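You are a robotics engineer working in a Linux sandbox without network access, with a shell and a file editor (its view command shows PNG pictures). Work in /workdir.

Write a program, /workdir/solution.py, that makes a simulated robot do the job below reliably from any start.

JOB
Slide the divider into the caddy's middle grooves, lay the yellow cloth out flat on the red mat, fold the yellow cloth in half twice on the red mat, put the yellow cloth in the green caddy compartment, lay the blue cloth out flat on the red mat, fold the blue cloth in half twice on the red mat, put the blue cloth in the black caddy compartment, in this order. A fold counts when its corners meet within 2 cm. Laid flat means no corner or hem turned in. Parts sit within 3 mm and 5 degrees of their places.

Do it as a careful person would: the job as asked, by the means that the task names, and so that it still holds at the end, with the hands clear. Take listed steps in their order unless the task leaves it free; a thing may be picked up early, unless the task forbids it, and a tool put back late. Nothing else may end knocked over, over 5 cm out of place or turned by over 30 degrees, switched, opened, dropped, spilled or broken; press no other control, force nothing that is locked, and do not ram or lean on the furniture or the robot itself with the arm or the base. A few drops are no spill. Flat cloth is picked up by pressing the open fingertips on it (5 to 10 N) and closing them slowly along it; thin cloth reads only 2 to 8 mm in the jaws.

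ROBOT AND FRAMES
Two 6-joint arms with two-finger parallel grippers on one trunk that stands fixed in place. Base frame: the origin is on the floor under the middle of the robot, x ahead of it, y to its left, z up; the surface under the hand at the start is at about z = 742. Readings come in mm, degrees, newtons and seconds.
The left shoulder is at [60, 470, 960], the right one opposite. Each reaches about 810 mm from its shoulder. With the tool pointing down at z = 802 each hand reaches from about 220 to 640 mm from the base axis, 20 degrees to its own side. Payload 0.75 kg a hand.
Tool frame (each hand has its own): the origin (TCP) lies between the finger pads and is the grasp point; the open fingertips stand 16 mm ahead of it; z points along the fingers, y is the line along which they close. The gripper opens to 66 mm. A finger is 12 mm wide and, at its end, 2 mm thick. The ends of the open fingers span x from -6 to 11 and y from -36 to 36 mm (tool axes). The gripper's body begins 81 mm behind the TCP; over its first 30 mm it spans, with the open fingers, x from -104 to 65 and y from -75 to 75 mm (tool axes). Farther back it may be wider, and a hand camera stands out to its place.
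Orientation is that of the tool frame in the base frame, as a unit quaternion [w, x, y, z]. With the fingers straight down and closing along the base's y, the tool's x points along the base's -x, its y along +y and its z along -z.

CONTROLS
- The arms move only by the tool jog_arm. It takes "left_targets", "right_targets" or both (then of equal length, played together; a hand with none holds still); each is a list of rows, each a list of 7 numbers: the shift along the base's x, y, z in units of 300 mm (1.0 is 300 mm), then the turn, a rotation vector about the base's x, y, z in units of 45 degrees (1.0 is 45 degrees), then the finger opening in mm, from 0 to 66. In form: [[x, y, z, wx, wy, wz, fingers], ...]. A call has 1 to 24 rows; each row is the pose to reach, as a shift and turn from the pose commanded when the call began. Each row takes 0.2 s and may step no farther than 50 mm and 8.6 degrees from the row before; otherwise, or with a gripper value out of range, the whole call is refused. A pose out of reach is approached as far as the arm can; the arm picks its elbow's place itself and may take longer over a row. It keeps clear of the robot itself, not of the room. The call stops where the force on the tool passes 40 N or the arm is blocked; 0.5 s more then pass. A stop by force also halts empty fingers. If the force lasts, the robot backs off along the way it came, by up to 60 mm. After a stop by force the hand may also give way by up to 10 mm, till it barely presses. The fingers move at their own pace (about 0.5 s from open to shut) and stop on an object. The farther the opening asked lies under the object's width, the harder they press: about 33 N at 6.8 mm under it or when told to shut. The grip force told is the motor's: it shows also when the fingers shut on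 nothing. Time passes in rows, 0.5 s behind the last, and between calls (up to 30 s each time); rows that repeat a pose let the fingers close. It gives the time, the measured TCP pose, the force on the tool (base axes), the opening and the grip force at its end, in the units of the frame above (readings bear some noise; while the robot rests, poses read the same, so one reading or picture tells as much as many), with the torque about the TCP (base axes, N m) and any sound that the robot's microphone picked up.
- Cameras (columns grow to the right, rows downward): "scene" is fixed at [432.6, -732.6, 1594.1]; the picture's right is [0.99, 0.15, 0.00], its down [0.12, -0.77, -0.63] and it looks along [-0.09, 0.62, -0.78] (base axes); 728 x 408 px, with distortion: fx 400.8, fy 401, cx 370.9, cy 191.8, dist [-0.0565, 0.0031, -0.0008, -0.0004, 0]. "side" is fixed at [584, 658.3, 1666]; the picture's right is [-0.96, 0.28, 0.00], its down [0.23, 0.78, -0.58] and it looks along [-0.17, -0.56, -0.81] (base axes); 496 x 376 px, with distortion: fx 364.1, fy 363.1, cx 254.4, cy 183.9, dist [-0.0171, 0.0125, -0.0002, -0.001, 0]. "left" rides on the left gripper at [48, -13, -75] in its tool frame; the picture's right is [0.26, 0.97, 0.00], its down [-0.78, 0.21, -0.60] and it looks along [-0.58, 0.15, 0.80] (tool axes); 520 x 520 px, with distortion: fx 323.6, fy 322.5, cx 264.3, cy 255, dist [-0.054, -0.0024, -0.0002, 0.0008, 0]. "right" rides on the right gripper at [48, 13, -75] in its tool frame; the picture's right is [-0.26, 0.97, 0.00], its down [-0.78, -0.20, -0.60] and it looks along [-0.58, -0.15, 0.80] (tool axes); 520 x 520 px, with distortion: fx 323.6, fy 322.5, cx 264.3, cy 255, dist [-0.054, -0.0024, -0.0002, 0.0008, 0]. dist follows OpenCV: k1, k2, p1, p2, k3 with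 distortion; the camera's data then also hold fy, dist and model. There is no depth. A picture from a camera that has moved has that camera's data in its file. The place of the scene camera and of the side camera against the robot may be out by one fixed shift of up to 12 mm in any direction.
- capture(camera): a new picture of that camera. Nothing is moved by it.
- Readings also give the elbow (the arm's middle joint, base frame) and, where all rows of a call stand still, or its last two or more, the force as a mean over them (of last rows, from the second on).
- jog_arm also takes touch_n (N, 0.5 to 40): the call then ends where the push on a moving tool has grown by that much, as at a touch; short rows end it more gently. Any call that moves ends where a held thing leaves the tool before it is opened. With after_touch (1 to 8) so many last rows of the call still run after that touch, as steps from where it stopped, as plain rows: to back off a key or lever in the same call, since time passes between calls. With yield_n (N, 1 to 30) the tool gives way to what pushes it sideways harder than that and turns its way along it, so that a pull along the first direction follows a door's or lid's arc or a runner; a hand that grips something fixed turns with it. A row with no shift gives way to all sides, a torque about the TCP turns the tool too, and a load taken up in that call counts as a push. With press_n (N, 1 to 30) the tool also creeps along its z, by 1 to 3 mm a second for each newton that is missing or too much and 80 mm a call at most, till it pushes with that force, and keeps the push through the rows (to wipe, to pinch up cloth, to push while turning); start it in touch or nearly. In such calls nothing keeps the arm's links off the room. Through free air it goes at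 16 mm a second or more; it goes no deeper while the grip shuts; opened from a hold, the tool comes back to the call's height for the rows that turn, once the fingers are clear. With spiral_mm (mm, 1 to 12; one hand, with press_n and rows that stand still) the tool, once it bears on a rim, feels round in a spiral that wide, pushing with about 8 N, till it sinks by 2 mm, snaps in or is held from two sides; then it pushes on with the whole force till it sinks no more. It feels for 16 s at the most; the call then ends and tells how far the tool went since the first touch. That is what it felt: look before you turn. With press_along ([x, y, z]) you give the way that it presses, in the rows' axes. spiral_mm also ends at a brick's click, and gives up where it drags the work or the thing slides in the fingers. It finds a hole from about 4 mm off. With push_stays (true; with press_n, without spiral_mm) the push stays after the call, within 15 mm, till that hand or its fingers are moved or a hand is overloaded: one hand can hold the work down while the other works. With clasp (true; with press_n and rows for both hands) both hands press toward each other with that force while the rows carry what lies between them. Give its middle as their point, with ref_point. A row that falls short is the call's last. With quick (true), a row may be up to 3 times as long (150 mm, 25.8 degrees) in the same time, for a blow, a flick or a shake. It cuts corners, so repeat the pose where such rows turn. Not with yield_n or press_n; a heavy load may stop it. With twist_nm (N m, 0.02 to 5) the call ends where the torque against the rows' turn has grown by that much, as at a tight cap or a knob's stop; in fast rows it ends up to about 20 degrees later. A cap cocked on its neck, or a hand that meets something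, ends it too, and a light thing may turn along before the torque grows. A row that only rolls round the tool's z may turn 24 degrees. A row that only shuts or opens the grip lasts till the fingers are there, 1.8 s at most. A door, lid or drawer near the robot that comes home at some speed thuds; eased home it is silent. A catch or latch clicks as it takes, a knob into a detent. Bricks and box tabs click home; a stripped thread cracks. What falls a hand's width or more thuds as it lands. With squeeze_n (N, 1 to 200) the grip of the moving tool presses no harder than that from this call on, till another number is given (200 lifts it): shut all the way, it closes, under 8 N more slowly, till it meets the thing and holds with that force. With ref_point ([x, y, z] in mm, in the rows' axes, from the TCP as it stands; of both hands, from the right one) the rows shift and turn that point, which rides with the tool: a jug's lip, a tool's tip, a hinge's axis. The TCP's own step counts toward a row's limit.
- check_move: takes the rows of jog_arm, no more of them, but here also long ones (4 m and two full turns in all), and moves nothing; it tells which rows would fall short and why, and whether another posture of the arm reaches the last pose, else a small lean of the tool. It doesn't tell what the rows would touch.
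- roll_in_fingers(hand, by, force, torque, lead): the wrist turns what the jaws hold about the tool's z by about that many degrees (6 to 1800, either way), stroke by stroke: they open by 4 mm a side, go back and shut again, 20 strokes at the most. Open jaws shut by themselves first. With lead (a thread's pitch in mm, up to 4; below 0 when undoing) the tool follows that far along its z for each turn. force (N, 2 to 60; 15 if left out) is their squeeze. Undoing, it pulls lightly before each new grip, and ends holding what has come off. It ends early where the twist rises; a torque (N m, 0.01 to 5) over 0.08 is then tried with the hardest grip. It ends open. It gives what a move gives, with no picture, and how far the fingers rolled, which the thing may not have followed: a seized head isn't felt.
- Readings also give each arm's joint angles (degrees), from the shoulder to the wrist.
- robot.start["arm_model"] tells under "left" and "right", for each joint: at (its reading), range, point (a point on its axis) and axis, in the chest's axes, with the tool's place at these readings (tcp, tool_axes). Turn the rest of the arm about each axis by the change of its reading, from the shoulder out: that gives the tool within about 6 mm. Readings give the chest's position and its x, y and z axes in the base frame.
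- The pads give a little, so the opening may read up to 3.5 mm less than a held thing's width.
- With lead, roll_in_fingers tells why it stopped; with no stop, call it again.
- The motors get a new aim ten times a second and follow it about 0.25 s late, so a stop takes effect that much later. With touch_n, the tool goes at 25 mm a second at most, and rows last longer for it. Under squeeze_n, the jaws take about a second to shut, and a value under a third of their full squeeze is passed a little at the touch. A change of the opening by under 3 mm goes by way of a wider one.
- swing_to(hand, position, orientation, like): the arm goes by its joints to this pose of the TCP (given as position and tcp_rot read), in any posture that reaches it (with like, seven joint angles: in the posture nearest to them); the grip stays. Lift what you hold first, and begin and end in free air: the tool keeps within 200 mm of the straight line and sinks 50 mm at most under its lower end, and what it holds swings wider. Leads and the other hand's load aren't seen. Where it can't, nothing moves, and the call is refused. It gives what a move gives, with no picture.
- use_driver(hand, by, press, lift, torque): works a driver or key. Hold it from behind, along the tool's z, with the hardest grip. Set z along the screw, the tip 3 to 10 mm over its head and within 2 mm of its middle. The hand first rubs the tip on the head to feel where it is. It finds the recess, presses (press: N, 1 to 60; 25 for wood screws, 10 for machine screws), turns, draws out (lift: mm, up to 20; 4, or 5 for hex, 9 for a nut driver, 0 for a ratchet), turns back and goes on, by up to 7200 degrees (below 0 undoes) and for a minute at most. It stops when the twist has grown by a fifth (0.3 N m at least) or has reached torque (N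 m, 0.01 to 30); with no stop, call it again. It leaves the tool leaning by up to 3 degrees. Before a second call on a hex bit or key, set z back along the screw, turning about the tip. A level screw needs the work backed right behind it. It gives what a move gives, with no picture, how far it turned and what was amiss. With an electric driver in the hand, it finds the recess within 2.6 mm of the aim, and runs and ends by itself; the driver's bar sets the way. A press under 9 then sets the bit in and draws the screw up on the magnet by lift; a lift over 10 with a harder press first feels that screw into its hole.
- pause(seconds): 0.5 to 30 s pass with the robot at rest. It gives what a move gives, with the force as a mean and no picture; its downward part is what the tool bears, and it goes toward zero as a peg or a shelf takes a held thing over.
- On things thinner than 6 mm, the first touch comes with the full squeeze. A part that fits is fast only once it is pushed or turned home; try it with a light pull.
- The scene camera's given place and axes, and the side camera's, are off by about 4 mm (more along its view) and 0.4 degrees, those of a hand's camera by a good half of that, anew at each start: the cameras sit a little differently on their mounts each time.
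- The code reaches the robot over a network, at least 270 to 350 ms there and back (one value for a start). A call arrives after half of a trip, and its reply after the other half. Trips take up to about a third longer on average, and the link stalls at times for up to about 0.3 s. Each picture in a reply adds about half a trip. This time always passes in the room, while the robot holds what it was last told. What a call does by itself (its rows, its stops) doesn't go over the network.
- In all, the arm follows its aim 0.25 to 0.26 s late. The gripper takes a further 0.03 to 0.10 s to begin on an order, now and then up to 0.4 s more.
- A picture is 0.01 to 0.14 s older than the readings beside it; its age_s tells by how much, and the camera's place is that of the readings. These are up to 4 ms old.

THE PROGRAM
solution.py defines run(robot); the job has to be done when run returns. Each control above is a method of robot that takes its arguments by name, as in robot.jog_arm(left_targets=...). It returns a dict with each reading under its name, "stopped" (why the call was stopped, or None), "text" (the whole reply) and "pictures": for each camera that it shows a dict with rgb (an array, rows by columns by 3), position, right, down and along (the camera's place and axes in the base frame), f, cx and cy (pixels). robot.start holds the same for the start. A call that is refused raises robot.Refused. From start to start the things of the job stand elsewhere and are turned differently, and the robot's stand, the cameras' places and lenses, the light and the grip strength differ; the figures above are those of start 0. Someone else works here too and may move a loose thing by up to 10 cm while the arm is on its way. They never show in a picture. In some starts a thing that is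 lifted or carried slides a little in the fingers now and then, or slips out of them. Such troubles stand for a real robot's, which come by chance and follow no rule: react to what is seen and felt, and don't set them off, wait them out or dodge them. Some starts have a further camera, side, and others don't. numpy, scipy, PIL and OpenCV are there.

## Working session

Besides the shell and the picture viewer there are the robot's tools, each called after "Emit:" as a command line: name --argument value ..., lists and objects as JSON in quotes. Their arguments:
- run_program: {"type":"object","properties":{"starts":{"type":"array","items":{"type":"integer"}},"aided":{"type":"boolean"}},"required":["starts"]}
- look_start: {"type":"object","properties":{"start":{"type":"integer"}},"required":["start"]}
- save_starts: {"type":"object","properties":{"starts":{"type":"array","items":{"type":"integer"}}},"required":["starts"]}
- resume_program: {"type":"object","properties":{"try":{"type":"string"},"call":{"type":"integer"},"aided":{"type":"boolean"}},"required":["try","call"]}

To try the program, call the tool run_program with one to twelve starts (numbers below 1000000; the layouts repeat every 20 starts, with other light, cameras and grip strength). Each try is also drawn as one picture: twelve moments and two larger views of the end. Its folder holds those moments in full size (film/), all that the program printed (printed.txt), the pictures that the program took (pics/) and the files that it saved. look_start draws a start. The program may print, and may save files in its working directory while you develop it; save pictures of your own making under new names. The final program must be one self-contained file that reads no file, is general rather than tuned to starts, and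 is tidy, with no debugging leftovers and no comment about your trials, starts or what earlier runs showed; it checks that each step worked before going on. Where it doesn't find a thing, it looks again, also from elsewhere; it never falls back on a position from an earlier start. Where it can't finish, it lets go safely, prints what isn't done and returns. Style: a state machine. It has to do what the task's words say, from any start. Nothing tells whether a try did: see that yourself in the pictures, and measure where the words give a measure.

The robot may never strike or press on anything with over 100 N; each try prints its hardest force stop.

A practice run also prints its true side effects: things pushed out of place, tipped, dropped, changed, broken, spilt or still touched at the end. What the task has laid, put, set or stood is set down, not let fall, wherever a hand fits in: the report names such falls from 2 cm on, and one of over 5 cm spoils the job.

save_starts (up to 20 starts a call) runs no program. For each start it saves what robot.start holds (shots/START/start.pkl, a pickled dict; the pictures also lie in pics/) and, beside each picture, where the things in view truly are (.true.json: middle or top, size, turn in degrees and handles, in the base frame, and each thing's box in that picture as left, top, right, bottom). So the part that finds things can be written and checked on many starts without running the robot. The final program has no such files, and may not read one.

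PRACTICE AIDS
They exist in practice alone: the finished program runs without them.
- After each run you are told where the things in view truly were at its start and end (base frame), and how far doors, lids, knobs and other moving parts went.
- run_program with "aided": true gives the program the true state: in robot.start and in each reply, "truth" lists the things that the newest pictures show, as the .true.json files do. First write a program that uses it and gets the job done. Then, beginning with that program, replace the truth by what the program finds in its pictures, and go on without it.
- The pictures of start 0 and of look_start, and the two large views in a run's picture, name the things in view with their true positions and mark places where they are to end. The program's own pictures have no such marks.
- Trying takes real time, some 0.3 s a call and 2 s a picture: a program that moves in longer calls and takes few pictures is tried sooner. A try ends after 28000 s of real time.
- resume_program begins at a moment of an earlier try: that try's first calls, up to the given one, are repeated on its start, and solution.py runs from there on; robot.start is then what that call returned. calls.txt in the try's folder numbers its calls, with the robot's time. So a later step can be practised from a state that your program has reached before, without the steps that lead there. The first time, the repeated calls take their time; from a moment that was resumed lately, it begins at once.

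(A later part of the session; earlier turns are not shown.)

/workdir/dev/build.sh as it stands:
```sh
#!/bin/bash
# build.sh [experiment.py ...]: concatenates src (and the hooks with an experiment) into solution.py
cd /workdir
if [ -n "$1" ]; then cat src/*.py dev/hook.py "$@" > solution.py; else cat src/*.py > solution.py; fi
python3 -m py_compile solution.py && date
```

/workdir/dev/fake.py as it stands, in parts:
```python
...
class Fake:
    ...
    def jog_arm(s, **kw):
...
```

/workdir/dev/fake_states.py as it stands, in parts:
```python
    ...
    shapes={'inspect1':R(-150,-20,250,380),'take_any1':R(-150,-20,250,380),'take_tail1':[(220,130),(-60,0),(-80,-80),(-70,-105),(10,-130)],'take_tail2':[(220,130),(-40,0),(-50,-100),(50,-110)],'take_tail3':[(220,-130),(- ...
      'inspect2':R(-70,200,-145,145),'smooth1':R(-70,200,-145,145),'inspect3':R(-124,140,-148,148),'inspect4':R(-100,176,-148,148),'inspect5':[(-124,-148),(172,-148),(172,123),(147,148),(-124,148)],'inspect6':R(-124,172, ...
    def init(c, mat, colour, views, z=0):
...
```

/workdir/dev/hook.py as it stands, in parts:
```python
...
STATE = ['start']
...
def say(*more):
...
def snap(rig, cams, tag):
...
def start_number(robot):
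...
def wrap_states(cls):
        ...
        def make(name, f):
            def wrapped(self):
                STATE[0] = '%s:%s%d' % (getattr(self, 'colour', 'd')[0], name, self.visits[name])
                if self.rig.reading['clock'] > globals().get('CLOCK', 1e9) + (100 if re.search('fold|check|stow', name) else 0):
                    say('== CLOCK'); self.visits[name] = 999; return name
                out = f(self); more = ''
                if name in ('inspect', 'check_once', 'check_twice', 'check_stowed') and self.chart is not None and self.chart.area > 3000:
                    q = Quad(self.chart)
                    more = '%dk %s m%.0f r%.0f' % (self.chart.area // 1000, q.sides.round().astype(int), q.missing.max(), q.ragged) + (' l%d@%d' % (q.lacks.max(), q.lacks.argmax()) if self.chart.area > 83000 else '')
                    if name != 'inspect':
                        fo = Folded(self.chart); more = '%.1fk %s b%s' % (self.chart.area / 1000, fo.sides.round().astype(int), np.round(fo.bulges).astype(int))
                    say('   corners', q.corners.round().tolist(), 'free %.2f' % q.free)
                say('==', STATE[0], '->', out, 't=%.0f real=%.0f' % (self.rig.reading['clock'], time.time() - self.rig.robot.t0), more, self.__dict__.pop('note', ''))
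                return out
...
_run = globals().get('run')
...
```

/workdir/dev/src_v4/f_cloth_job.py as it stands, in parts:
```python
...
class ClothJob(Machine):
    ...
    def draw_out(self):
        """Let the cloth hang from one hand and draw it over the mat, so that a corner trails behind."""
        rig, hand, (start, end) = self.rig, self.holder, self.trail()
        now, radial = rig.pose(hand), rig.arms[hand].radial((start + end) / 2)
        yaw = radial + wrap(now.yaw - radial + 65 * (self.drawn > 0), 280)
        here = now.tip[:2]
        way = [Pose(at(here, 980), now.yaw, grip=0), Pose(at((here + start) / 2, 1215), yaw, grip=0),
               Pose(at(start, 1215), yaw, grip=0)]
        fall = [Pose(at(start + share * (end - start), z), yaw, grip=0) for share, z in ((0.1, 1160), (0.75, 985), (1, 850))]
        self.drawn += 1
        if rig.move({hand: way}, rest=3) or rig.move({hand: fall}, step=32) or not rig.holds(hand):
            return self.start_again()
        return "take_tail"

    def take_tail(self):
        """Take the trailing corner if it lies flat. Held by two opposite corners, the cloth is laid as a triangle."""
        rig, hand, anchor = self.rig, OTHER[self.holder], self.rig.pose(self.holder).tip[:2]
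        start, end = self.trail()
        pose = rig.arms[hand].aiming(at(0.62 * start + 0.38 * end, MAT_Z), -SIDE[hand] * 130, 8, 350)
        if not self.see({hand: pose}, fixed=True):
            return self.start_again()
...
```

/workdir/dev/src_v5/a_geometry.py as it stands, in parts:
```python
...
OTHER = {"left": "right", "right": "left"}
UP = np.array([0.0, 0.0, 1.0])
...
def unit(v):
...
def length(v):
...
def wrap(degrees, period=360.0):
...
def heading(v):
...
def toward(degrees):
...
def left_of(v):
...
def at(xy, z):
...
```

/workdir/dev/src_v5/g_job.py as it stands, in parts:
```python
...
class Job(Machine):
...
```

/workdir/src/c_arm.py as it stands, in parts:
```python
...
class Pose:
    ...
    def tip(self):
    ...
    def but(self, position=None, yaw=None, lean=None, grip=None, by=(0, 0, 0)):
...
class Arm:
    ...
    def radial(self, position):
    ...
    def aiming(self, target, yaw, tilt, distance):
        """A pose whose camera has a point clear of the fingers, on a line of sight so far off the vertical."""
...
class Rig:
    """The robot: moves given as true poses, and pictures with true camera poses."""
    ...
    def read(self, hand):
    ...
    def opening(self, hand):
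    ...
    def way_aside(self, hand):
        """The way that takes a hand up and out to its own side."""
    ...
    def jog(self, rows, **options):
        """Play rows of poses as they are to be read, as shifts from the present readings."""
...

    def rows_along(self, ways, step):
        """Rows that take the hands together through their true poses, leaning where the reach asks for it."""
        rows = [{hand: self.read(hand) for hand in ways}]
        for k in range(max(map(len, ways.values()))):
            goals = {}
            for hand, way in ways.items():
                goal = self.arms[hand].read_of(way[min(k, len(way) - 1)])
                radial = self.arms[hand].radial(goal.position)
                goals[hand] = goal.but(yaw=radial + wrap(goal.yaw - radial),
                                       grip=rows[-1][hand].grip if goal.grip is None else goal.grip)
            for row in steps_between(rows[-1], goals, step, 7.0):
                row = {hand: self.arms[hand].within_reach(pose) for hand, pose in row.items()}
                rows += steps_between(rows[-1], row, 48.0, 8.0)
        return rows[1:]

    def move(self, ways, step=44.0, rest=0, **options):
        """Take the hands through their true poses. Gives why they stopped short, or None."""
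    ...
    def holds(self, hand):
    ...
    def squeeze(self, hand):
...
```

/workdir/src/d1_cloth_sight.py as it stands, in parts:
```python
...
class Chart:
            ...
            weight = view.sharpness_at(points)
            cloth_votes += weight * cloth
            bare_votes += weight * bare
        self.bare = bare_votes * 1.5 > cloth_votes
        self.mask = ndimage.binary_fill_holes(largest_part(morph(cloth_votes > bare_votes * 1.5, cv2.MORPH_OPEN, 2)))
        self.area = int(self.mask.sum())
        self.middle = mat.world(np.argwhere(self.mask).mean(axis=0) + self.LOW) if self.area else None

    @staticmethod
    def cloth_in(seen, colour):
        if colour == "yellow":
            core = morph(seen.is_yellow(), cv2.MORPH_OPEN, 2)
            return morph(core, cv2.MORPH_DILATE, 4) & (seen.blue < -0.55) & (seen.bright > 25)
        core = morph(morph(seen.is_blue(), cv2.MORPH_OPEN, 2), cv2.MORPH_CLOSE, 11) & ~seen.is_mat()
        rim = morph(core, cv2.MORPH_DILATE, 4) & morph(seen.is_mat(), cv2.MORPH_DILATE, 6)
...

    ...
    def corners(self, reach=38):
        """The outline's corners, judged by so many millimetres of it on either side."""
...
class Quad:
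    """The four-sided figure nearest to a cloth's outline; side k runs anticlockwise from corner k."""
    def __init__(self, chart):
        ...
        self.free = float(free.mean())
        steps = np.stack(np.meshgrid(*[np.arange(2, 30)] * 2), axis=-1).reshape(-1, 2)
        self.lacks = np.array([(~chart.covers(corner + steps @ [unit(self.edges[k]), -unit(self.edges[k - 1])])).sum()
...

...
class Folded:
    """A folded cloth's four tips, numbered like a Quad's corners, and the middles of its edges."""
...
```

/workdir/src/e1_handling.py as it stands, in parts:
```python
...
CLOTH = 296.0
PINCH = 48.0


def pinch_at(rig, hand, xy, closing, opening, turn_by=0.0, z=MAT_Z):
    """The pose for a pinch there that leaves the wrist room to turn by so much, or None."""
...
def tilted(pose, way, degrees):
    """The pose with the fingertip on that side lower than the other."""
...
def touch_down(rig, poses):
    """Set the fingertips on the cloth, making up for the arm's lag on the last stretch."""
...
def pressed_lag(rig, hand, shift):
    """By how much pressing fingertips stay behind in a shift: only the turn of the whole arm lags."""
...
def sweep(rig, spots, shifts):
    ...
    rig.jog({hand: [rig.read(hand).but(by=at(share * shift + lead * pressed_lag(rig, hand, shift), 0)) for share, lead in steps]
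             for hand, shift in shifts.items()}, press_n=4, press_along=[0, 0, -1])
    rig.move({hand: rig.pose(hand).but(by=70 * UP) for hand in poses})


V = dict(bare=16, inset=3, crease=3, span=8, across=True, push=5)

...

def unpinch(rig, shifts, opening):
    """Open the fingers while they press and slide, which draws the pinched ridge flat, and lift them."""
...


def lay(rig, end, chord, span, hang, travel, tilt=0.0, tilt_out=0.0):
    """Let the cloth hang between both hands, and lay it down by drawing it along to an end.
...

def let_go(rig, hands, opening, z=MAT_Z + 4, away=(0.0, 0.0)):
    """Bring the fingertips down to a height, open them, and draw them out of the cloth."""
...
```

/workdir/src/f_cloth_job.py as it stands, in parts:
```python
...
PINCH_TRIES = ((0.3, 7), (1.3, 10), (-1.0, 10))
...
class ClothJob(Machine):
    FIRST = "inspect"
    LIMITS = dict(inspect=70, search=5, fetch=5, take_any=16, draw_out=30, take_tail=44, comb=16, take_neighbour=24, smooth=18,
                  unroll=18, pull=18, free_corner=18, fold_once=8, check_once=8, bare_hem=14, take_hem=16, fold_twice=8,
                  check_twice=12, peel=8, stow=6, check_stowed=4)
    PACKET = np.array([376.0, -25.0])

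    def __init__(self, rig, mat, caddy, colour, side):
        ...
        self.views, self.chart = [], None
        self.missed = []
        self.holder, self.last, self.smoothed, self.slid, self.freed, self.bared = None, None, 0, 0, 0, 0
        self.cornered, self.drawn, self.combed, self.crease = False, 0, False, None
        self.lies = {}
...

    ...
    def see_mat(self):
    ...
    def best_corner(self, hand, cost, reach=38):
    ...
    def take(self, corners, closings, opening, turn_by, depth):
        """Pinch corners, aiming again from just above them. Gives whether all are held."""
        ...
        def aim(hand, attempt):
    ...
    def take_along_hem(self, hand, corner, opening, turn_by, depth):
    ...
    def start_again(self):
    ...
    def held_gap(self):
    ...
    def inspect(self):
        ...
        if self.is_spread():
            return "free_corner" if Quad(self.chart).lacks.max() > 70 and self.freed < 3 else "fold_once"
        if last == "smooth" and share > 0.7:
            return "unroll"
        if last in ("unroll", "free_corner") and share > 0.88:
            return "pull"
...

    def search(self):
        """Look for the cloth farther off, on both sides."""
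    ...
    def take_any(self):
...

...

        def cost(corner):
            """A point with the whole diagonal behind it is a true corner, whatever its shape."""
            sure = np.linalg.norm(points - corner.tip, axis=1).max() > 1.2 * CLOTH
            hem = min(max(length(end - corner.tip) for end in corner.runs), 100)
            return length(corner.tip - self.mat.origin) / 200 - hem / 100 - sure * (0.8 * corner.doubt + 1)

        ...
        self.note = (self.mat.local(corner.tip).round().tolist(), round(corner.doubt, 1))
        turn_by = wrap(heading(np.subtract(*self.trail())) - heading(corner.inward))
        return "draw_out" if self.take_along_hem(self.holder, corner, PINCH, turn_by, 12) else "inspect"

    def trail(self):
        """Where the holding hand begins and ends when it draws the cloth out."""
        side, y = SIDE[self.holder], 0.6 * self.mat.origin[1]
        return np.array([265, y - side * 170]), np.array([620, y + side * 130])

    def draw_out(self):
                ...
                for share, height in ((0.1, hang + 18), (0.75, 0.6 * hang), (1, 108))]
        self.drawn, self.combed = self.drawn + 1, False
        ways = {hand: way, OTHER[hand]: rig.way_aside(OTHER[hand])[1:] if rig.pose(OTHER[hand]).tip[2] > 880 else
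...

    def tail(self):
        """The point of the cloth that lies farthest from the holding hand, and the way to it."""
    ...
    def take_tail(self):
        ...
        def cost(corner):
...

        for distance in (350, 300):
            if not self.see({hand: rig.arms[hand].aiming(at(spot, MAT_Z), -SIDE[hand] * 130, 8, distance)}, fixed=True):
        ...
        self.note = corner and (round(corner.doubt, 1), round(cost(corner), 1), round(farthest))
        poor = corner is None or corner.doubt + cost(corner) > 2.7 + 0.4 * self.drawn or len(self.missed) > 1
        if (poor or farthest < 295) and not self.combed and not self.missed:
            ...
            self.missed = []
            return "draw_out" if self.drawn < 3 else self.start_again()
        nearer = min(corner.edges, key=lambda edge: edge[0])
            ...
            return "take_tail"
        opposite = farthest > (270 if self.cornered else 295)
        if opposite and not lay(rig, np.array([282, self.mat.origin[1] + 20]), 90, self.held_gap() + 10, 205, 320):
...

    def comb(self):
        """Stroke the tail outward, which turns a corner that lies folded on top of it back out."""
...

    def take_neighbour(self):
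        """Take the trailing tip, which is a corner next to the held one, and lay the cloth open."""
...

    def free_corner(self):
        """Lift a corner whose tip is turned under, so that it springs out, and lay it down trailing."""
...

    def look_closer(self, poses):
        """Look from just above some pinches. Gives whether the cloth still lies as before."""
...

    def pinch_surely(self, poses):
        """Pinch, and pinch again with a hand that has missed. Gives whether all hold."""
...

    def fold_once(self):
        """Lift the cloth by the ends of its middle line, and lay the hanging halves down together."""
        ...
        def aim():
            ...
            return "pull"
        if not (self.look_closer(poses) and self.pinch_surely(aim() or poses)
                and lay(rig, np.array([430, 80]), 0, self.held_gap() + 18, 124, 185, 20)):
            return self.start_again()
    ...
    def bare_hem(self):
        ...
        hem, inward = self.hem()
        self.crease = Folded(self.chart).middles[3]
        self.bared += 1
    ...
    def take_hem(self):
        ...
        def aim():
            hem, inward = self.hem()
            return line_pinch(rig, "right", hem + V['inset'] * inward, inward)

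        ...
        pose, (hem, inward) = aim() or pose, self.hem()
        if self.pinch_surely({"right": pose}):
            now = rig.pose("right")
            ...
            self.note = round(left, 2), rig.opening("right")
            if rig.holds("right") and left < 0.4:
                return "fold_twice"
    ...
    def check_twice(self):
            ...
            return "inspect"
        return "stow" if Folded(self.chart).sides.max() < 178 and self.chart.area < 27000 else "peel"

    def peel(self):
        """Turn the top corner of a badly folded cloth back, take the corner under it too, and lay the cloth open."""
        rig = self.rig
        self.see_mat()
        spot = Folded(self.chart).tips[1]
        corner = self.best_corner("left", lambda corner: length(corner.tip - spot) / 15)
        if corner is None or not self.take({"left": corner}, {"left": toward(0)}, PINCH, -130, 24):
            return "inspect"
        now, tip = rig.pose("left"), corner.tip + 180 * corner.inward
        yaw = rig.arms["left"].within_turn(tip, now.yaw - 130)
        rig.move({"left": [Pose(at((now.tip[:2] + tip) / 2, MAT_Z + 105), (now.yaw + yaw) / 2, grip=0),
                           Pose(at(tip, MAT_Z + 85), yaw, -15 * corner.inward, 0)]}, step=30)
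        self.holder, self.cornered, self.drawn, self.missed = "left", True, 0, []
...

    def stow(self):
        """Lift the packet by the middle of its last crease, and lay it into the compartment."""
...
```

View /workdir/pics/o.png

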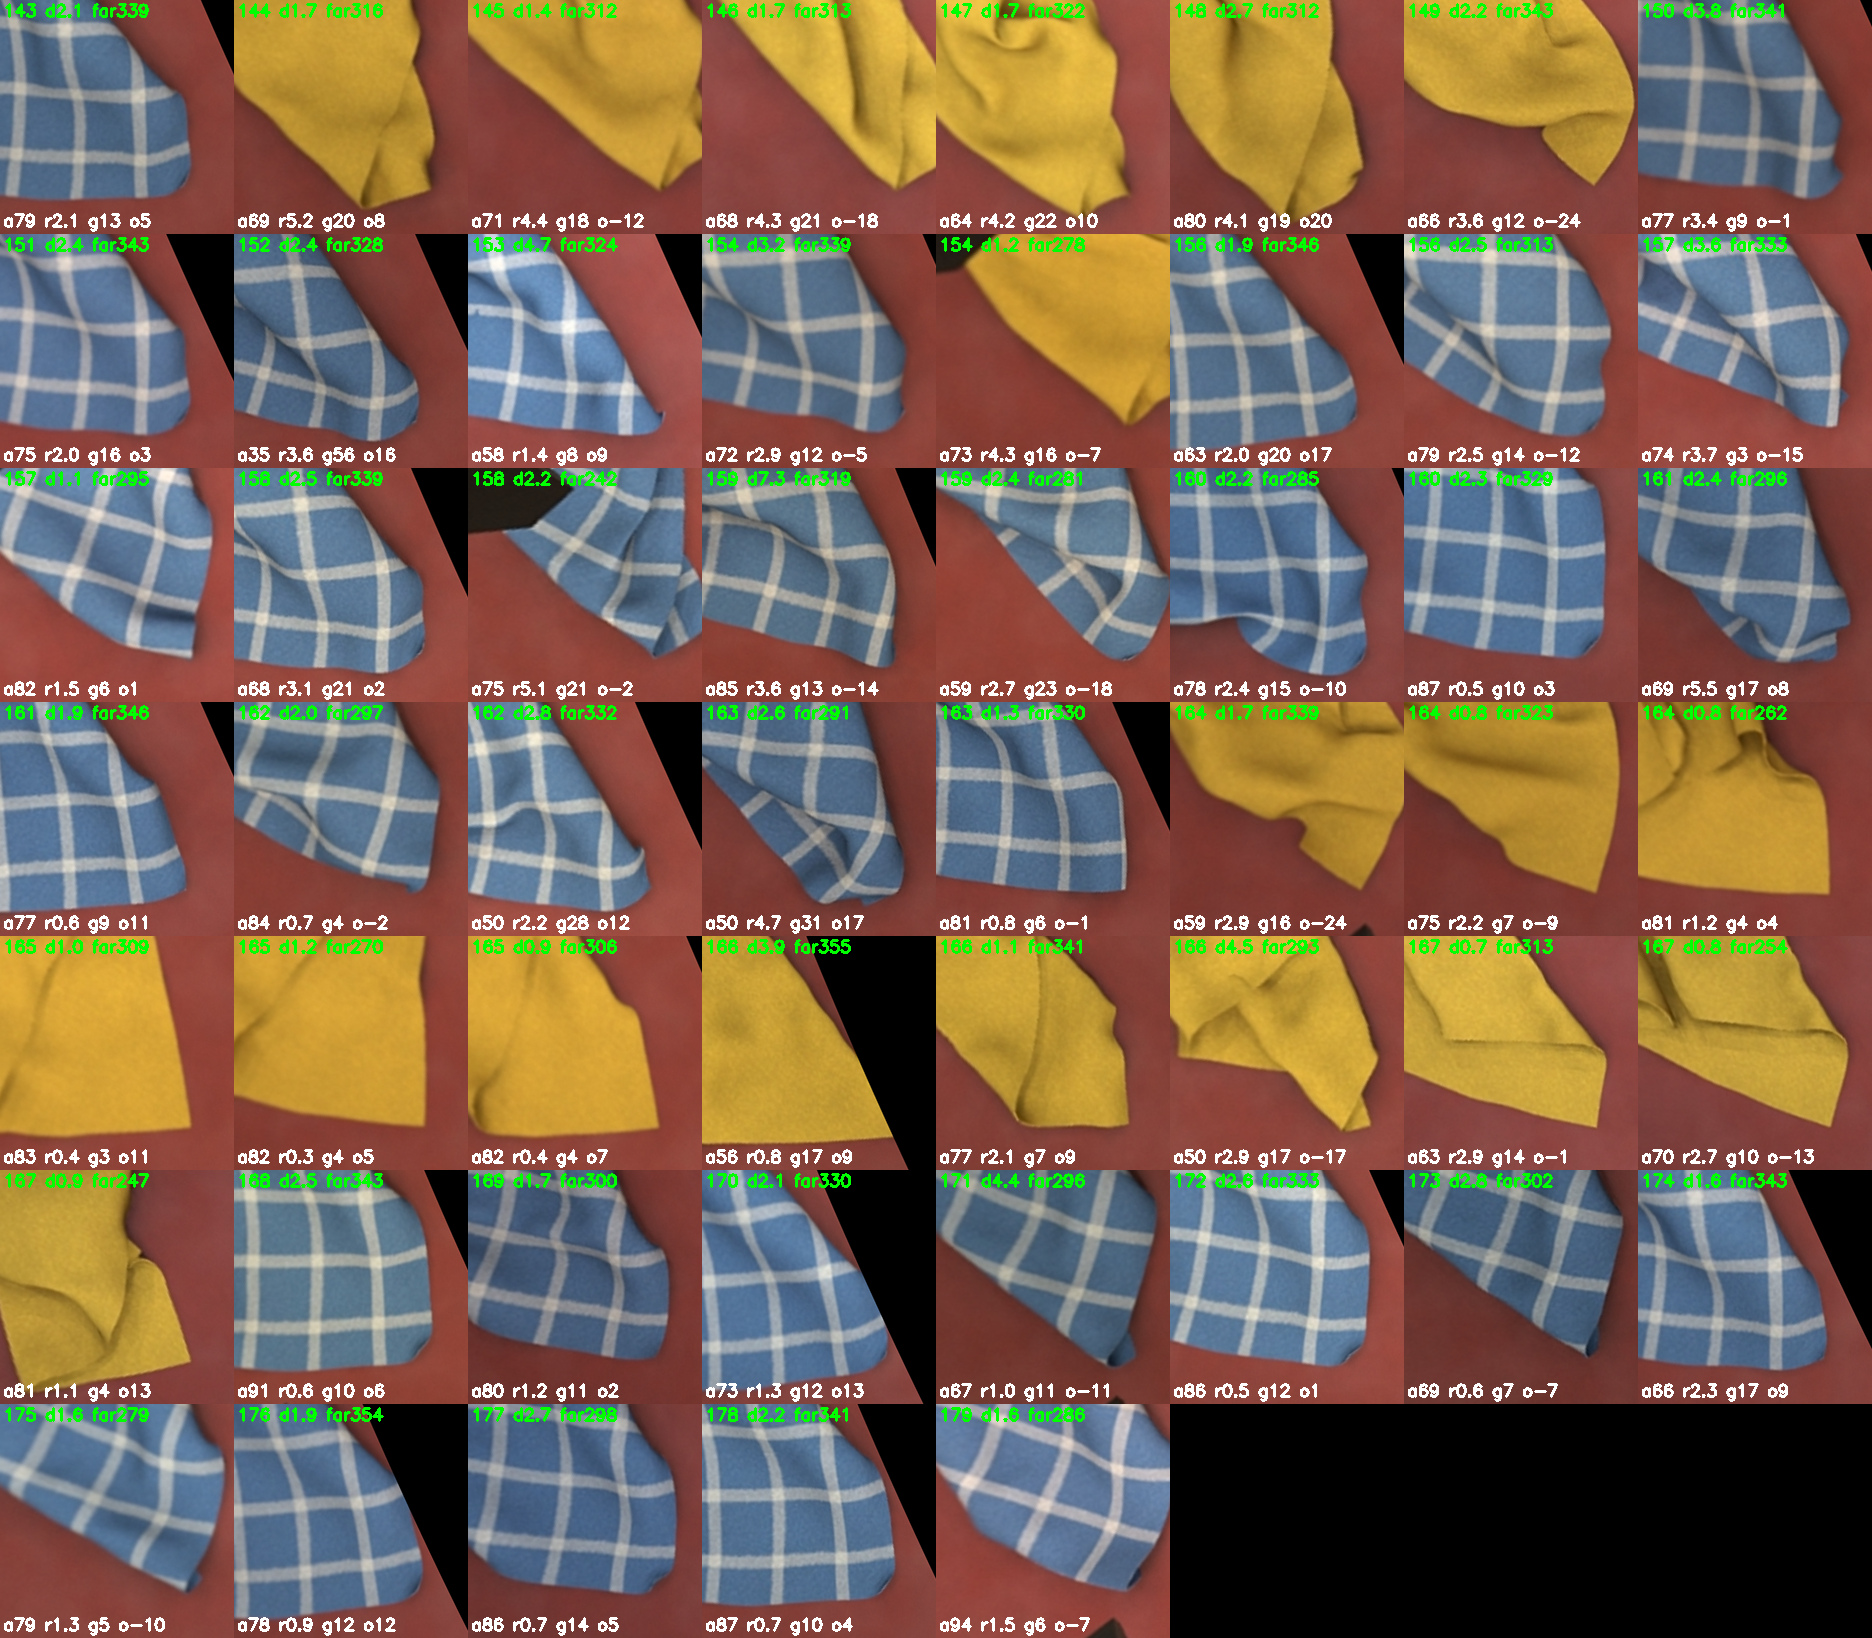

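```bash
cd /workdir; cp -r src dev/src_v6; python3 - <<'EOF'
import re
p='/workdir/src/e1_handling.py'; s=open(p).read()
old=s[s.index("V = dict("):s.index("def unpinch")]
new='''V = dict(bare=16, inset=-1.5, crease=3, span=8, push=5, shift=0, travel=220)
DOWN = [0, 0, -1]


def press_flat(rig, hand, spots, across):
    """Press the shut fingertips on some spots in turn, which takes a curl out of the cloth."""
    poses = [pinch_at(rig, hand, spot, across, 3.0) for spot in spots]
    if None in poses or rig.move({hand: poses[0].but(by=70 * UP)}):
        return
    for pose in poses:
        if touch_down(rig, {hand: pose}):
            rig.jog({hand: [rig.read(hand)] * 10}, press_n=8, press_along=DOWN)
    rig.move({hand: rig.pose(hand).but(by=70 * UP)})


def press_exactly(rig, poses, press, within):
    """Press the fingertips on the cloth, and set them down anew until they are near enough to their places."""
    aims = dict(poses)
    for _ in range(4):
        if not touch_down(rig, aims):
            return False
        rig.jog({hand: [rig.read(hand)] * 6 for hand in aims}, press_n=press, press_along=DOWN)
        misses = {hand: (poses[hand].tip - rig.pose(hand).tip) * [1, 1, 0] for hand in aims}
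        aims = {hand: aim.but(by=0.7 * misses[hand]) for hand, aim in aims.items() if length(misses[hand]) > within}
        if not aims:
            break
    return True


def pinch(rig, poses, shifts=None, press=7, within=None):
    """Press the open fingertips on the cloth and close them, shifting meanwhile. Gives whether all hold it."""
    if not (press_exactly(rig, poses, press, within) if within else touch_down(rig, poses)):
        return False
    rows = {}
    for hand, pose in poses.items():
        shift = (shifts or {}).get(hand, np.zeros(2))
        lag = pressed_lag(rig, hand, shift)
        rows[hand] = [rig.read(hand).but(grip=pose.grip * (1 - share), by=at(share * shift + min(3 * share, 1) * lag, 0))
                      for share in np.r_[np.zeros(4 if within else 6), np.arange(1, 7) / 6, 1, 1]]
    rig.jog(rows, press_n=press, press_along=DOWN, squeeze_n=40)
    if any(rig.opening(hand) > 7 for hand in poses):
        rig.jog({hand: [rig.read(hand)] * 2 for hand in poses}, press_n=7, press_along=DOWN)
    for _ in range(2):
        slack = [hand for hand in poses if rig.opening(hand) > (5 if rig.squeeze(hand) > 15 else 0.6)]
        if slack:
            rig.jog({hand: [rig.read(hand).but(grip=grip) for grip in (rig.opening(hand) + 1.5, 0, 0)] for hand in slack})
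    return all(map(rig.holds, poses))


'''
s=s.replace(old,new).replace("press_along=[0, 0, -1]","press_along=DOWN").replace("PINCH = 48.0\n","PINCH = 48.0\nDOWN = [0, 0, -1]\n",1).replace("travel=220)\nDOWN = [0, 0, -1]\n","travel=220)\n")
open(p,'w').write(s)

p='/workdir/src/f_cloth_job.py'; s=open(p).read()
def cut(a,b,new):
    global s
    i=s.index(a); j=s.index(b,i); s=s[:i]+new+s[j:]
def rep(a,b):
    global s
    assert a in s, a
    s=s.replace(a,b)
rep("comb=16, ","")
rep("free_corner=18","press_corner=18")
rep("self.cornered, self.drawn, self.combed, self.crease = False, 0, False, None","self.cornered, self.drawn, self.crease = False, 0, None")
rep('''return "free_corner" if Quad(self.chart).lacks.max() > 70 and self.freed < 3 else "fold_once"''','''return "press_corner" if Quad(self.chart).missing.max() > 6.5 and self.pressed < 4 else "fold_once"''')
rep('("unroll", "free_corner")','("unroll", "press_corner")')
s=s.replace("self.freed","self.pressed")
rep('''        turn_by = wrap(heading(np.subtract(*self.trail())) - heading(corner.inward))
        return "draw_out" if self.take_along_hem(self.holder, corner, PINCH, turn_by, 12) else "inspect"
''','''        turn_by = wrap(heading(np.subtract(*self.trail())) - heading(corner.inward))
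        face_down = 180 * (abs(turn_by) > 163)
        if not self.take_along_hem(self.holder, corner, PINCH, wrap(turn_by + face_down), 12):
            return "inspect"
        self.lies[self.holder] += face_down
        return "draw_out"
''')
cut("        self.drawn, self.combed = self.drawn + 1, False","    def tail(self)",'''        self.drawn += 1
        ways = {hand: way, OTHER[hand]: rig.way_aside(OTHER[hand])[1:] if rig.pose(OTHER[hand]).tip[2] > 880 else
                rig.way_aside(OTHER[hand])}
        if rig.move(ways):
            return self.start_again()
        if self.visits["draw_out"] > 1:
            shake(rig, hand)
        rig.pause(3.5)
        return self.start_again() if rig.move({hand: fall}, step=32) or not rig.holds(hand) else "take_tail"

''')
cut("        def cost(corner):\n            hem = min(length(run","        for distance in (350, 300)",'''        def cost(corner):
            return (length(self.tail()[1]) - length(corner.tip - anchor)) / 15

''')
cut("        poor = corner is None or corner.doubt + cost(corner) > 2.7","            self.missed = []\n            return \"draw_out\" if self.drawn",'''        bearable = 4.5 if farthest > 328 else 0.7 + 0.6 * self.drawn
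        if corner is None or corner.doubt + cost(corner) > bearable or len(self.missed) > 1:
''')
rep('return "draw_out" if self.drawn < 3 else self.start_again()','return "draw_out" if self.drawn < 4 else self.start_again()')
rep("opposite = farthest > (270 if self.cornered else 295)","opposite = farthest > (270 if self.cornered else 290)")
cut("    def comb(self)","    def take_neighbour","")
cut("    def free_corner(self)","    def look_closer",'''    def press_corner(self):
        """Press a corner flat whose tip curls up, first at its root and then at its end."""
        quad = Quad(self.chart)
        self.last, self.pressed = "press_corner", self.pressed + 1
        worst = quad.missing.argmax()
        inward = unit(self.chart.middle - quad.corners[worst])
        self.note = int(worst), quad.missing.round().tolist()
        press_flat(self.rig, "right" if worst in (1, 2) else "left",
                   [quad.corners[worst] + depth * inward for depth in (quad.missing[worst] + 5, 6)], inward)
        return "inspect"

''')
cut("    def pinch_surely(self","    def fold_once",'''    def pinch_surely(self, poses, within, nudge=(0, 0)):
        """Pinch, and pinch again a little farther on with a hand that has missed. Gives whether all hold."""
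        rig = self.rig
        for attempt, (tilt, press) in enumerate(PINCH_TRIES):
            poses = {hand: tilted(pose.but(by=at(nudge, 0) * bool(attempt)), toward(rig.arms[hand].radial(pose.tip)), tilt)
                     for hand, pose in poses.items()}
            pinch(rig, poses, press=press, within=within)
            poses = {hand: pose for hand, pose in poses.items() if not (rig.holds(hand) and rig.opening(hand) < 7)}
            if not poses:
                return True
            unpinch(rig, dict.fromkeys(poses, np.zeros(2)), PINCH)
        return False

''')
rep('''            poses = {hand: tilted(pose.but(by=at(nudge, 0) * bool(attempt)), toward(rig.arms[hand].radial(pose.tip)), tilt)
                     for hand, pose in poses.items()}
            pinch(rig, poses, press=press, within=within)
''','''            pinch(rig, {hand: tilted(pose.but(by=attempt * at(nudge, 0)), toward(rig.arms[hand].radial(pose.tip)), tilt)
                        for hand, pose in poses.items()}, press=press, within=within)
''')
rep("self.pinch_surely(aim() or poses)\n                and lay(rig, np.array([430, 80])","self.pinch_surely(aim() or poses, 3.0)\n                and lay(rig, np.array([430, 80])")
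rep("hem + V['inset'] * inward, inward)","hem + V['inset'] * inward + V['shift'] * left_of(inward), inward)")
rep('''if self.pinch_surely({"right": pose}):''','''if self.pinch_surely({"right": pose}, 2.0, 2 * inward):''')
rep("left < 0.4","left < 0.2")
rep('''self.pinch_surely(aim() or poses)
                and lay(rig, self.PACKET + [74, 0], 90, self.held_gap() + V['span'], 124, -175, 10, 1)):''','''self.pinch_surely(aim() or poses, 2.5)
                and lay(rig, self.PACKET + [74, 0], 90, self.held_gap() + V['span'], 124, -V['travel'], 10, 1)):''')
rep("PACKET = np.array([376.0, -25.0])","PACKET = np.array([392.0, -25.0])")
rep("self.crease = Folded(self.chart).middles[3]","self.crease = Folded(self.chart).middles[3] + V['shift'] * left_of(inward)")
rep("Folded(self.chart).sides.max() < 178 and self.chart.area < 27000","Folded(self.chart).sides.max() < 164 and self.chart.area < 24000")
cut("    def peel(self)","    def stow(self)",'''    def peel(self):
        """Take a badly folded cloth by its top corner, to open it again."""
        if not self.see_mat():
            return "inspect"
        spot = Folded(self.chart).tips[1]
        corner = self.best_corner("right", lambda corner: length(corner.tip - spot) / 15)
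        if corner is None or not self.take({"right": corner}, {"right": toward(0)}, PINCH, 0, 22):
            return "inspect"
        self.holder, self.cornered, self.drawn, self.smoothed = "right", True, 0, 0
        return "draw_out"

''')
open(p,'w').write(s)

p='/workdir/src/e1_handling.py'; s=open(p).read()
rep("def let_go(",'''def shake(rig, hand):
    """Shake the folds out of a hanging cloth."""
    now = rig.read(hand)
    rig.jog({hand: [now.but(by=height * UP) for height in (80, 80, -40, 80, 80, -40, 80, 80, -40, 80, 0, 0)]}, quick=True)


def let_go(''')
open(p,'w').write(s)
p='/workdir/src/c_arm.py'; s=open(p).read()
rep("    def rows_along(",'''    def pause(self, seconds):
        self.reading = self.robot.pause(seconds=seconds)

    def rows_along(''')
open(p,'w').write(s)
p='/workdir/src/d1_cloth_sight.py'; s=open(p).read()
cut("        steps = np.stack(np.meshgrid(*[np.arange(2, 30)]","\n    @staticmethod\n    def side_near","")
open(p,'w').write(s)
p='/workdir/dev/hook.py'; s=open(p).read()
rep("(' l%d@%d' % (q.lacks.max(), q.lacks.argmax()) if self.chart.area > 83000 else '')","('@%d' % q.missing.argmax() if self.chart.area > 83000 else '')")
open(p,'w').write(s)
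EOF
cat dev/fake.py; cat dev/flow.py
```

```text
"""A kinematic stand-in that only checks the calls' form."""
import pickle, sys, os, numpy as np
from scipy.spatial.transform import Rotation as Rt
class Refused(Exception): pass
class Fake:
    Refused = Refused
    def __init__(s, i):
        import json, glob
        s.start = pickle.load(open(f'/workdir/shots/{i}/start.pkl', 'rb'))
        s.start['truth'] = json.load(open(f'/workdir/shots/{i}/pics/000_scene.true.json'))['things']
        s.r = {k: v for k, v in s.start.items() if k not in ('pictures', 'arm_model')}
    def capture(s, camera): return dict(pictures={camera: dict(s.start['pictures'][camera])}, stopped=None)
    def jog_arm(s, **kw):
        r = dict(s.r); ns = set()
        for h in ('left', 'right'):
            if h + '_targets' not in kw: continue
            T = np.array(kw[h + '_targets']); ns.add(len(T)); assert 1 <= len(T) <= 24
            P = np.vstack([np.zeros(3), T[:, :3] * 300]); R = Rt.from_rotvec(np.vstack([np.zeros(3), T[:, 3:6] * 45]), degrees=True)
            assert np.linalg.norm(np.diff(P, axis=0), axis=1).max() <= 50, 'step'
            assert np.degrees((R[1:] * R[:-1].inv()).magnitude()).max() <= 8.6, np.degrees((R[1:] * R[:-1].inv()).magnitude())
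            r[h + '_position'] = list(np.array(r[h + '_position']) + P[-1]); w, x, y, z = r[h + '_tcp_rot']
            x, y, z, w = (R[-1] * Rt.from_quat([x, y, z, w])).as_quat(); r[h + '_tcp_rot'] = [w, x, y, z]; r[h + '_opening'] = max(T[-1, 6], 1.3)
        assert len(ns) == 1
        r['clock'] += 0.85 + 0.2 * ns.pop(); s.r = r; r['text'] = ''
        for h in ('left', 'right'): r[h + '_gripper_force'] = 30
        return r
if __name__ == '__main__':
    for i in map(int, sys.argv[1:]):
        d = f'/tmp/fake_start{i}'; os.makedirs(d, exist_ok=True); os.chdir(d)
        if os.path.exists('trace.txt'): os.remove('trace.txt')
        g = {'__name__': 'solution'}; exec(compile(open('/workdir/solution.py').read(), '/workdir/solution.py', 'exec'), g)
        if os.environ.get('SQUARE'):
            def init(c, mat, colour, views, z=0):
                c.mat = mat; c.mask = np.zeros(c.HIGH - c.LOW, bool); x0, x1, y0, y1 = eval(os.environ['SQUARE']); c.mask[x0 - c.LOW[0]:x1 - c.LOW[0], y0 - c.LOW[1]:y1 - c.LOW[1]] = 1; c.bare = ~c.mask; c.area = c.mask.sum()
            g['Chart'].__init__ = init
        g['run'](Fake(i))
        print(i, open('trace.txt').read().splitlines()[-1][:150])
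import sys,re,glob
run=sys.argv[1]
ks=eval(sys.argv[2]) if len(sys.argv)>2 else sorted(int(d.split('start')[-1]) for d in glob.glob('/workdir/runs/%s_start*'%run))
for k in ks:
    out=[];last=None
    for l in open('/workdir/runs/%s_start%d/trace.txt'%(run,k)):
        if l.startswith('=='):
            m=re.match(r'== (\w):(\S+) -> (\S+) t=(\d+) real=(\d+) ?(.*)',l)
            if not m: out.append(l[3:].strip()); continue
            name=m.group(2).replace('take_','').replace('inspect','I').replace('draw_out','draw').replace('neighbour','nb').replace('smooth','sm')
            out.append((m.group(1).upper()+': ' if m.group(1)!=last else '')+name+('('+m.group(6).strip()+')' if m.group(6).strip() else '')); last=m.group(1); t=m.group(4),m.group(5)
        elif 'Error' in l: out.append(l.strip())
    print(k,' '.join(out),'t=%s real=%s'%t)
```

```bash
cd /workdir; python3 - <<'EOF'
p='/workdir/dev/fake.py'; s=open(p).read()
s=s.replace("    def jog_arm(s, **kw):","    def pause(s, seconds): return s.r\n    def jog_arm(s, **kw):").replace("max() <= 50, 'step'","max() <= (150 if kw.get('quick') else 50), 'step'")
open(p,'w').write(s)
EOF
cat > dev/e21.py <<'EOF'
def closeups(job, spot, z, views, tag):
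    rig = job.rig
    for yaw, tilt, dist in views:
        if not rig.move({'right': rig.arms['right'].aiming(at(spot, z), yaw, tilt, dist)}):
            snap(rig, ['right'], 'closeup %s %.0f %.0f %.0f' % (tag, spot[0], spot[1], z))
_once = ClothJob.check_once
def check_once(self):
    out = _once(self)
    if out == 'bare_hem' and self.bared == 0:
        tips = Folded(self.chart).tips
        for k in (2, 1): closeups(self, tips[k], 745, [(90, 15, 170)], 'once')
    return out
ClothJob.check_once = check_once
_check = ClothJob.check_twice
def check_twice(self):
    out = _check(self)
    if self.chart.area > 3000: closeups(self, Folded(self.chart).tips[1], 747, [(45, 8, 175), (45, 48, 160)], 'twice')
    return out
ClothJob.check_twice = check_twice
_stowed = ClothJob.check_stowed
def check_stowed(self):
    out = _stowed(self)
    if self.chart.area > 3000:
        tips = Folded(self.chart).tips; self.tipsnote = tips
        closeups(self, tips[0], 752, [(-30, 5, 200), (-45, 30, 190)], 'stowed')
    return 'done' if out == 'fetch' else out
ClothJob.check_stowed = check_stowed
_fold = ClothJob.fold_once
COUNT = [0]
def fold_once(self):
    k = K + 5 * COUNT[0]; COUNT[0] += 1
    V.update(bare=[16, 12, 20][k % 3], shift=[0, 4][k // 3 % 2]); self.note = (V['bare'], V['shift'])
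    return _fold(self)
ClothJob.fold_once = fold_once
_pinch = pinch
def pinch(rig, poses, shifts=None, press=7, within=None):
    out = _pinch(rig, poses, shifts, press, within)
    say('PINCH', STATE[0], out, [(h, rig.opening(h), rig.squeeze(h), (rig.pose(h).tip - poses[h].tip).round(1).tolist()) for h in poses])
    if re.search('fold|stow|hem', STATE[0]): snap(rig, list(poses), 'shut')
    return out
_move = Rig.move
def wrapped(rig, ways, step=44.0, rest=0, **k):
    out = _move(rig, ways, step, rest, **k)
    if rest and re.search('twice|stow', STATE[0]): snap(rig, list(rig.fixed), 'hang')
    return out
Rig.move = wrapped
def experiment(robot):
    global CLOCK, K; CLOCK = 400; K = start_number(robot) % 12
    Job.STEPS = {k: Job.STEPS[k] for k in ('set_divider', 'stow_blue' if K >= 6 else 'stow_yellow')}
    _run(robot)
EOF
dev/build.sh dev/e21.py; cd dev; sed -i "s/'inspect5':\[(-124,-148),(172,-148),(172,123),(147,148),(-124,148)\]/'inspect5':[(-124,-148),(172,-148),(172,133),(157,148),(-124,148)]/" fake_states.py; G='==|Error|MOVE|File' python3 fake_states.py 0 7 2>&1 | cut -c1-170 | tail -70
```

```text
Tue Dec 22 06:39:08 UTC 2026
== d:find_mat1 -> set_divider t=12 real=2  
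== d:set_divider1 -> stow_yellow t=12 real=2  
== y:inspect1 -> take_any t=17 real=2 17k [131 131 131 131] m1 r1 
== y:take_any1 -> draw_out t=26 real=3  ([-73.0, 212.0], 0.3)
== y:draw_out1 -> take_tail t=42 real=3  
== y:take_tail1 -> take_neighbour t=66 real=3  (2.6, -0.1, 386)
== y:take_neighbour1 -> inspect t=92 real=4  
== y:inspect2 -> smooth t=94 real=4 78k [291 271 291 271] m1 r1 
== y:smooth1 -> inspect t=112 real=5  
== y:inspect3 -> unroll t=114 real=5 78k [297 265 297 265] m1 r1 
== y:unroll1 -> inspect t=125 real=5  
== y:inspect4 -> pull t=128 real=5 82k [297 277 297 277] m1 r1 
== y:pull1 -> inspect t=137 real=5  
== y:inspect5 -> press_corner t=140 real=6 88k [297 297 297 297] m11 r8@3 
== y:press_corner1 -> inspect t=155 real=6  (3, [1.0, 1.0, 1.0, 11.0])
== y:inspect6 -> fold_once t=158 real=6 88k [297 297 297 297] m1 r1@0 
== y:fold_once1 -> check_once t=180 real=7  (16, 0)
== y:check_once1 -> bare_hem t=184 real=7 44.3k [148 295 147 295] b[1 1 1 1] [[148.0, 147.0], [148.0, 147.0]]
== y:bare_hem1 -> take_hem t=197 real=7  
== y:take_hem1 -> fold_twice t=209 real=7  (np.float64(0.0), 1.3)
== y:fold_twice1 -> check_twice t=234 real=8  
== y:check_twice1 -> stow t=242 real=8 22.2k [148 147 147 147] b[1 1 1 1] 
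== y:stow1 -> check_stowed t=276 real=10  
== y:check_stowed1 -> fetch t=281 real=10 34.6k [190 179 189 179] b[1 1 1 1] 
== y:check_stowed1 -> done t=287 real=10  
== d:find_mat1 -> set_divider t=12 real=2  
== d:set_divider1 -> stow_blue t=12 real=2  
== b:inspect1 -> take_any t=17 real=2 17k [131 131 131 131] m1 r1 
== b:take_any1 -> draw_out t=26 real=3  ([-12.0, 246.0], 0.3)
== b:draw_out1 -> take_tail t=43 real=3  
== b:take_tail1 -> take_neighbour t=68 real=4  (2.6, -0.1, 375)
== b:take_neighbour1 -> inspect t=94 real=4  
== b:inspect2 -> smooth t=96 real=4 78k [291 271 291 271] m1 r1 
== b:smooth1 -> inspect t=114 real=5  
== b:inspect3 -> unroll t=117 real=5 78k [297 265 297 265] m1 r1 
== b:unroll1 -> inspect t=127 real=5  
== b:inspect4 -> pull t=130 real=5 82k [297 277 297 277] m1 r1 
== b:pull1 -> inspect t=139 real=6  
== b:inspect5 -> press_corner t=142 real=6 88k [297 297 297 297] m11 r8@3 
== b:press_corner1 -> inspect t=157 real=6  (3, [1.0, 1.0, 1.0, 11.0])
== b:inspect6 -> fold_once t=160 real=6 88k [297 297 297 297] m1 r1@0 
== b:fold_once1 -> check_once t=183 real=7  (12, 0)
== b:check_once1 -> bare_hem t=188 real=7 44.3k [148 295 147 295] b[1 1 1 1] [[148.0, 147.0], [148.0, 147.0]]
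== b:bare_hem1 -> take_hem t=201 real=7  
== b:take_hem1 -> fold_twice t=213 real=7  (np.float64(0.0), 1.3)
== b:fold_twice1 -> check_twice t=238 real=8  
== b:check_twice1 -> stow t=245 real=8 22.2k [148 147 147 147] b[1 1 1 1] 
== b:stow1 -> check_stowed t=279 real=10  
== b:check_stowed1 -> fetch t=284 real=10 34.6k [190 179 189 179] b[1 1 1 1] 
== b:check_stowed1 -> done t=291 real=10  
The job is done.

The job is done.
```

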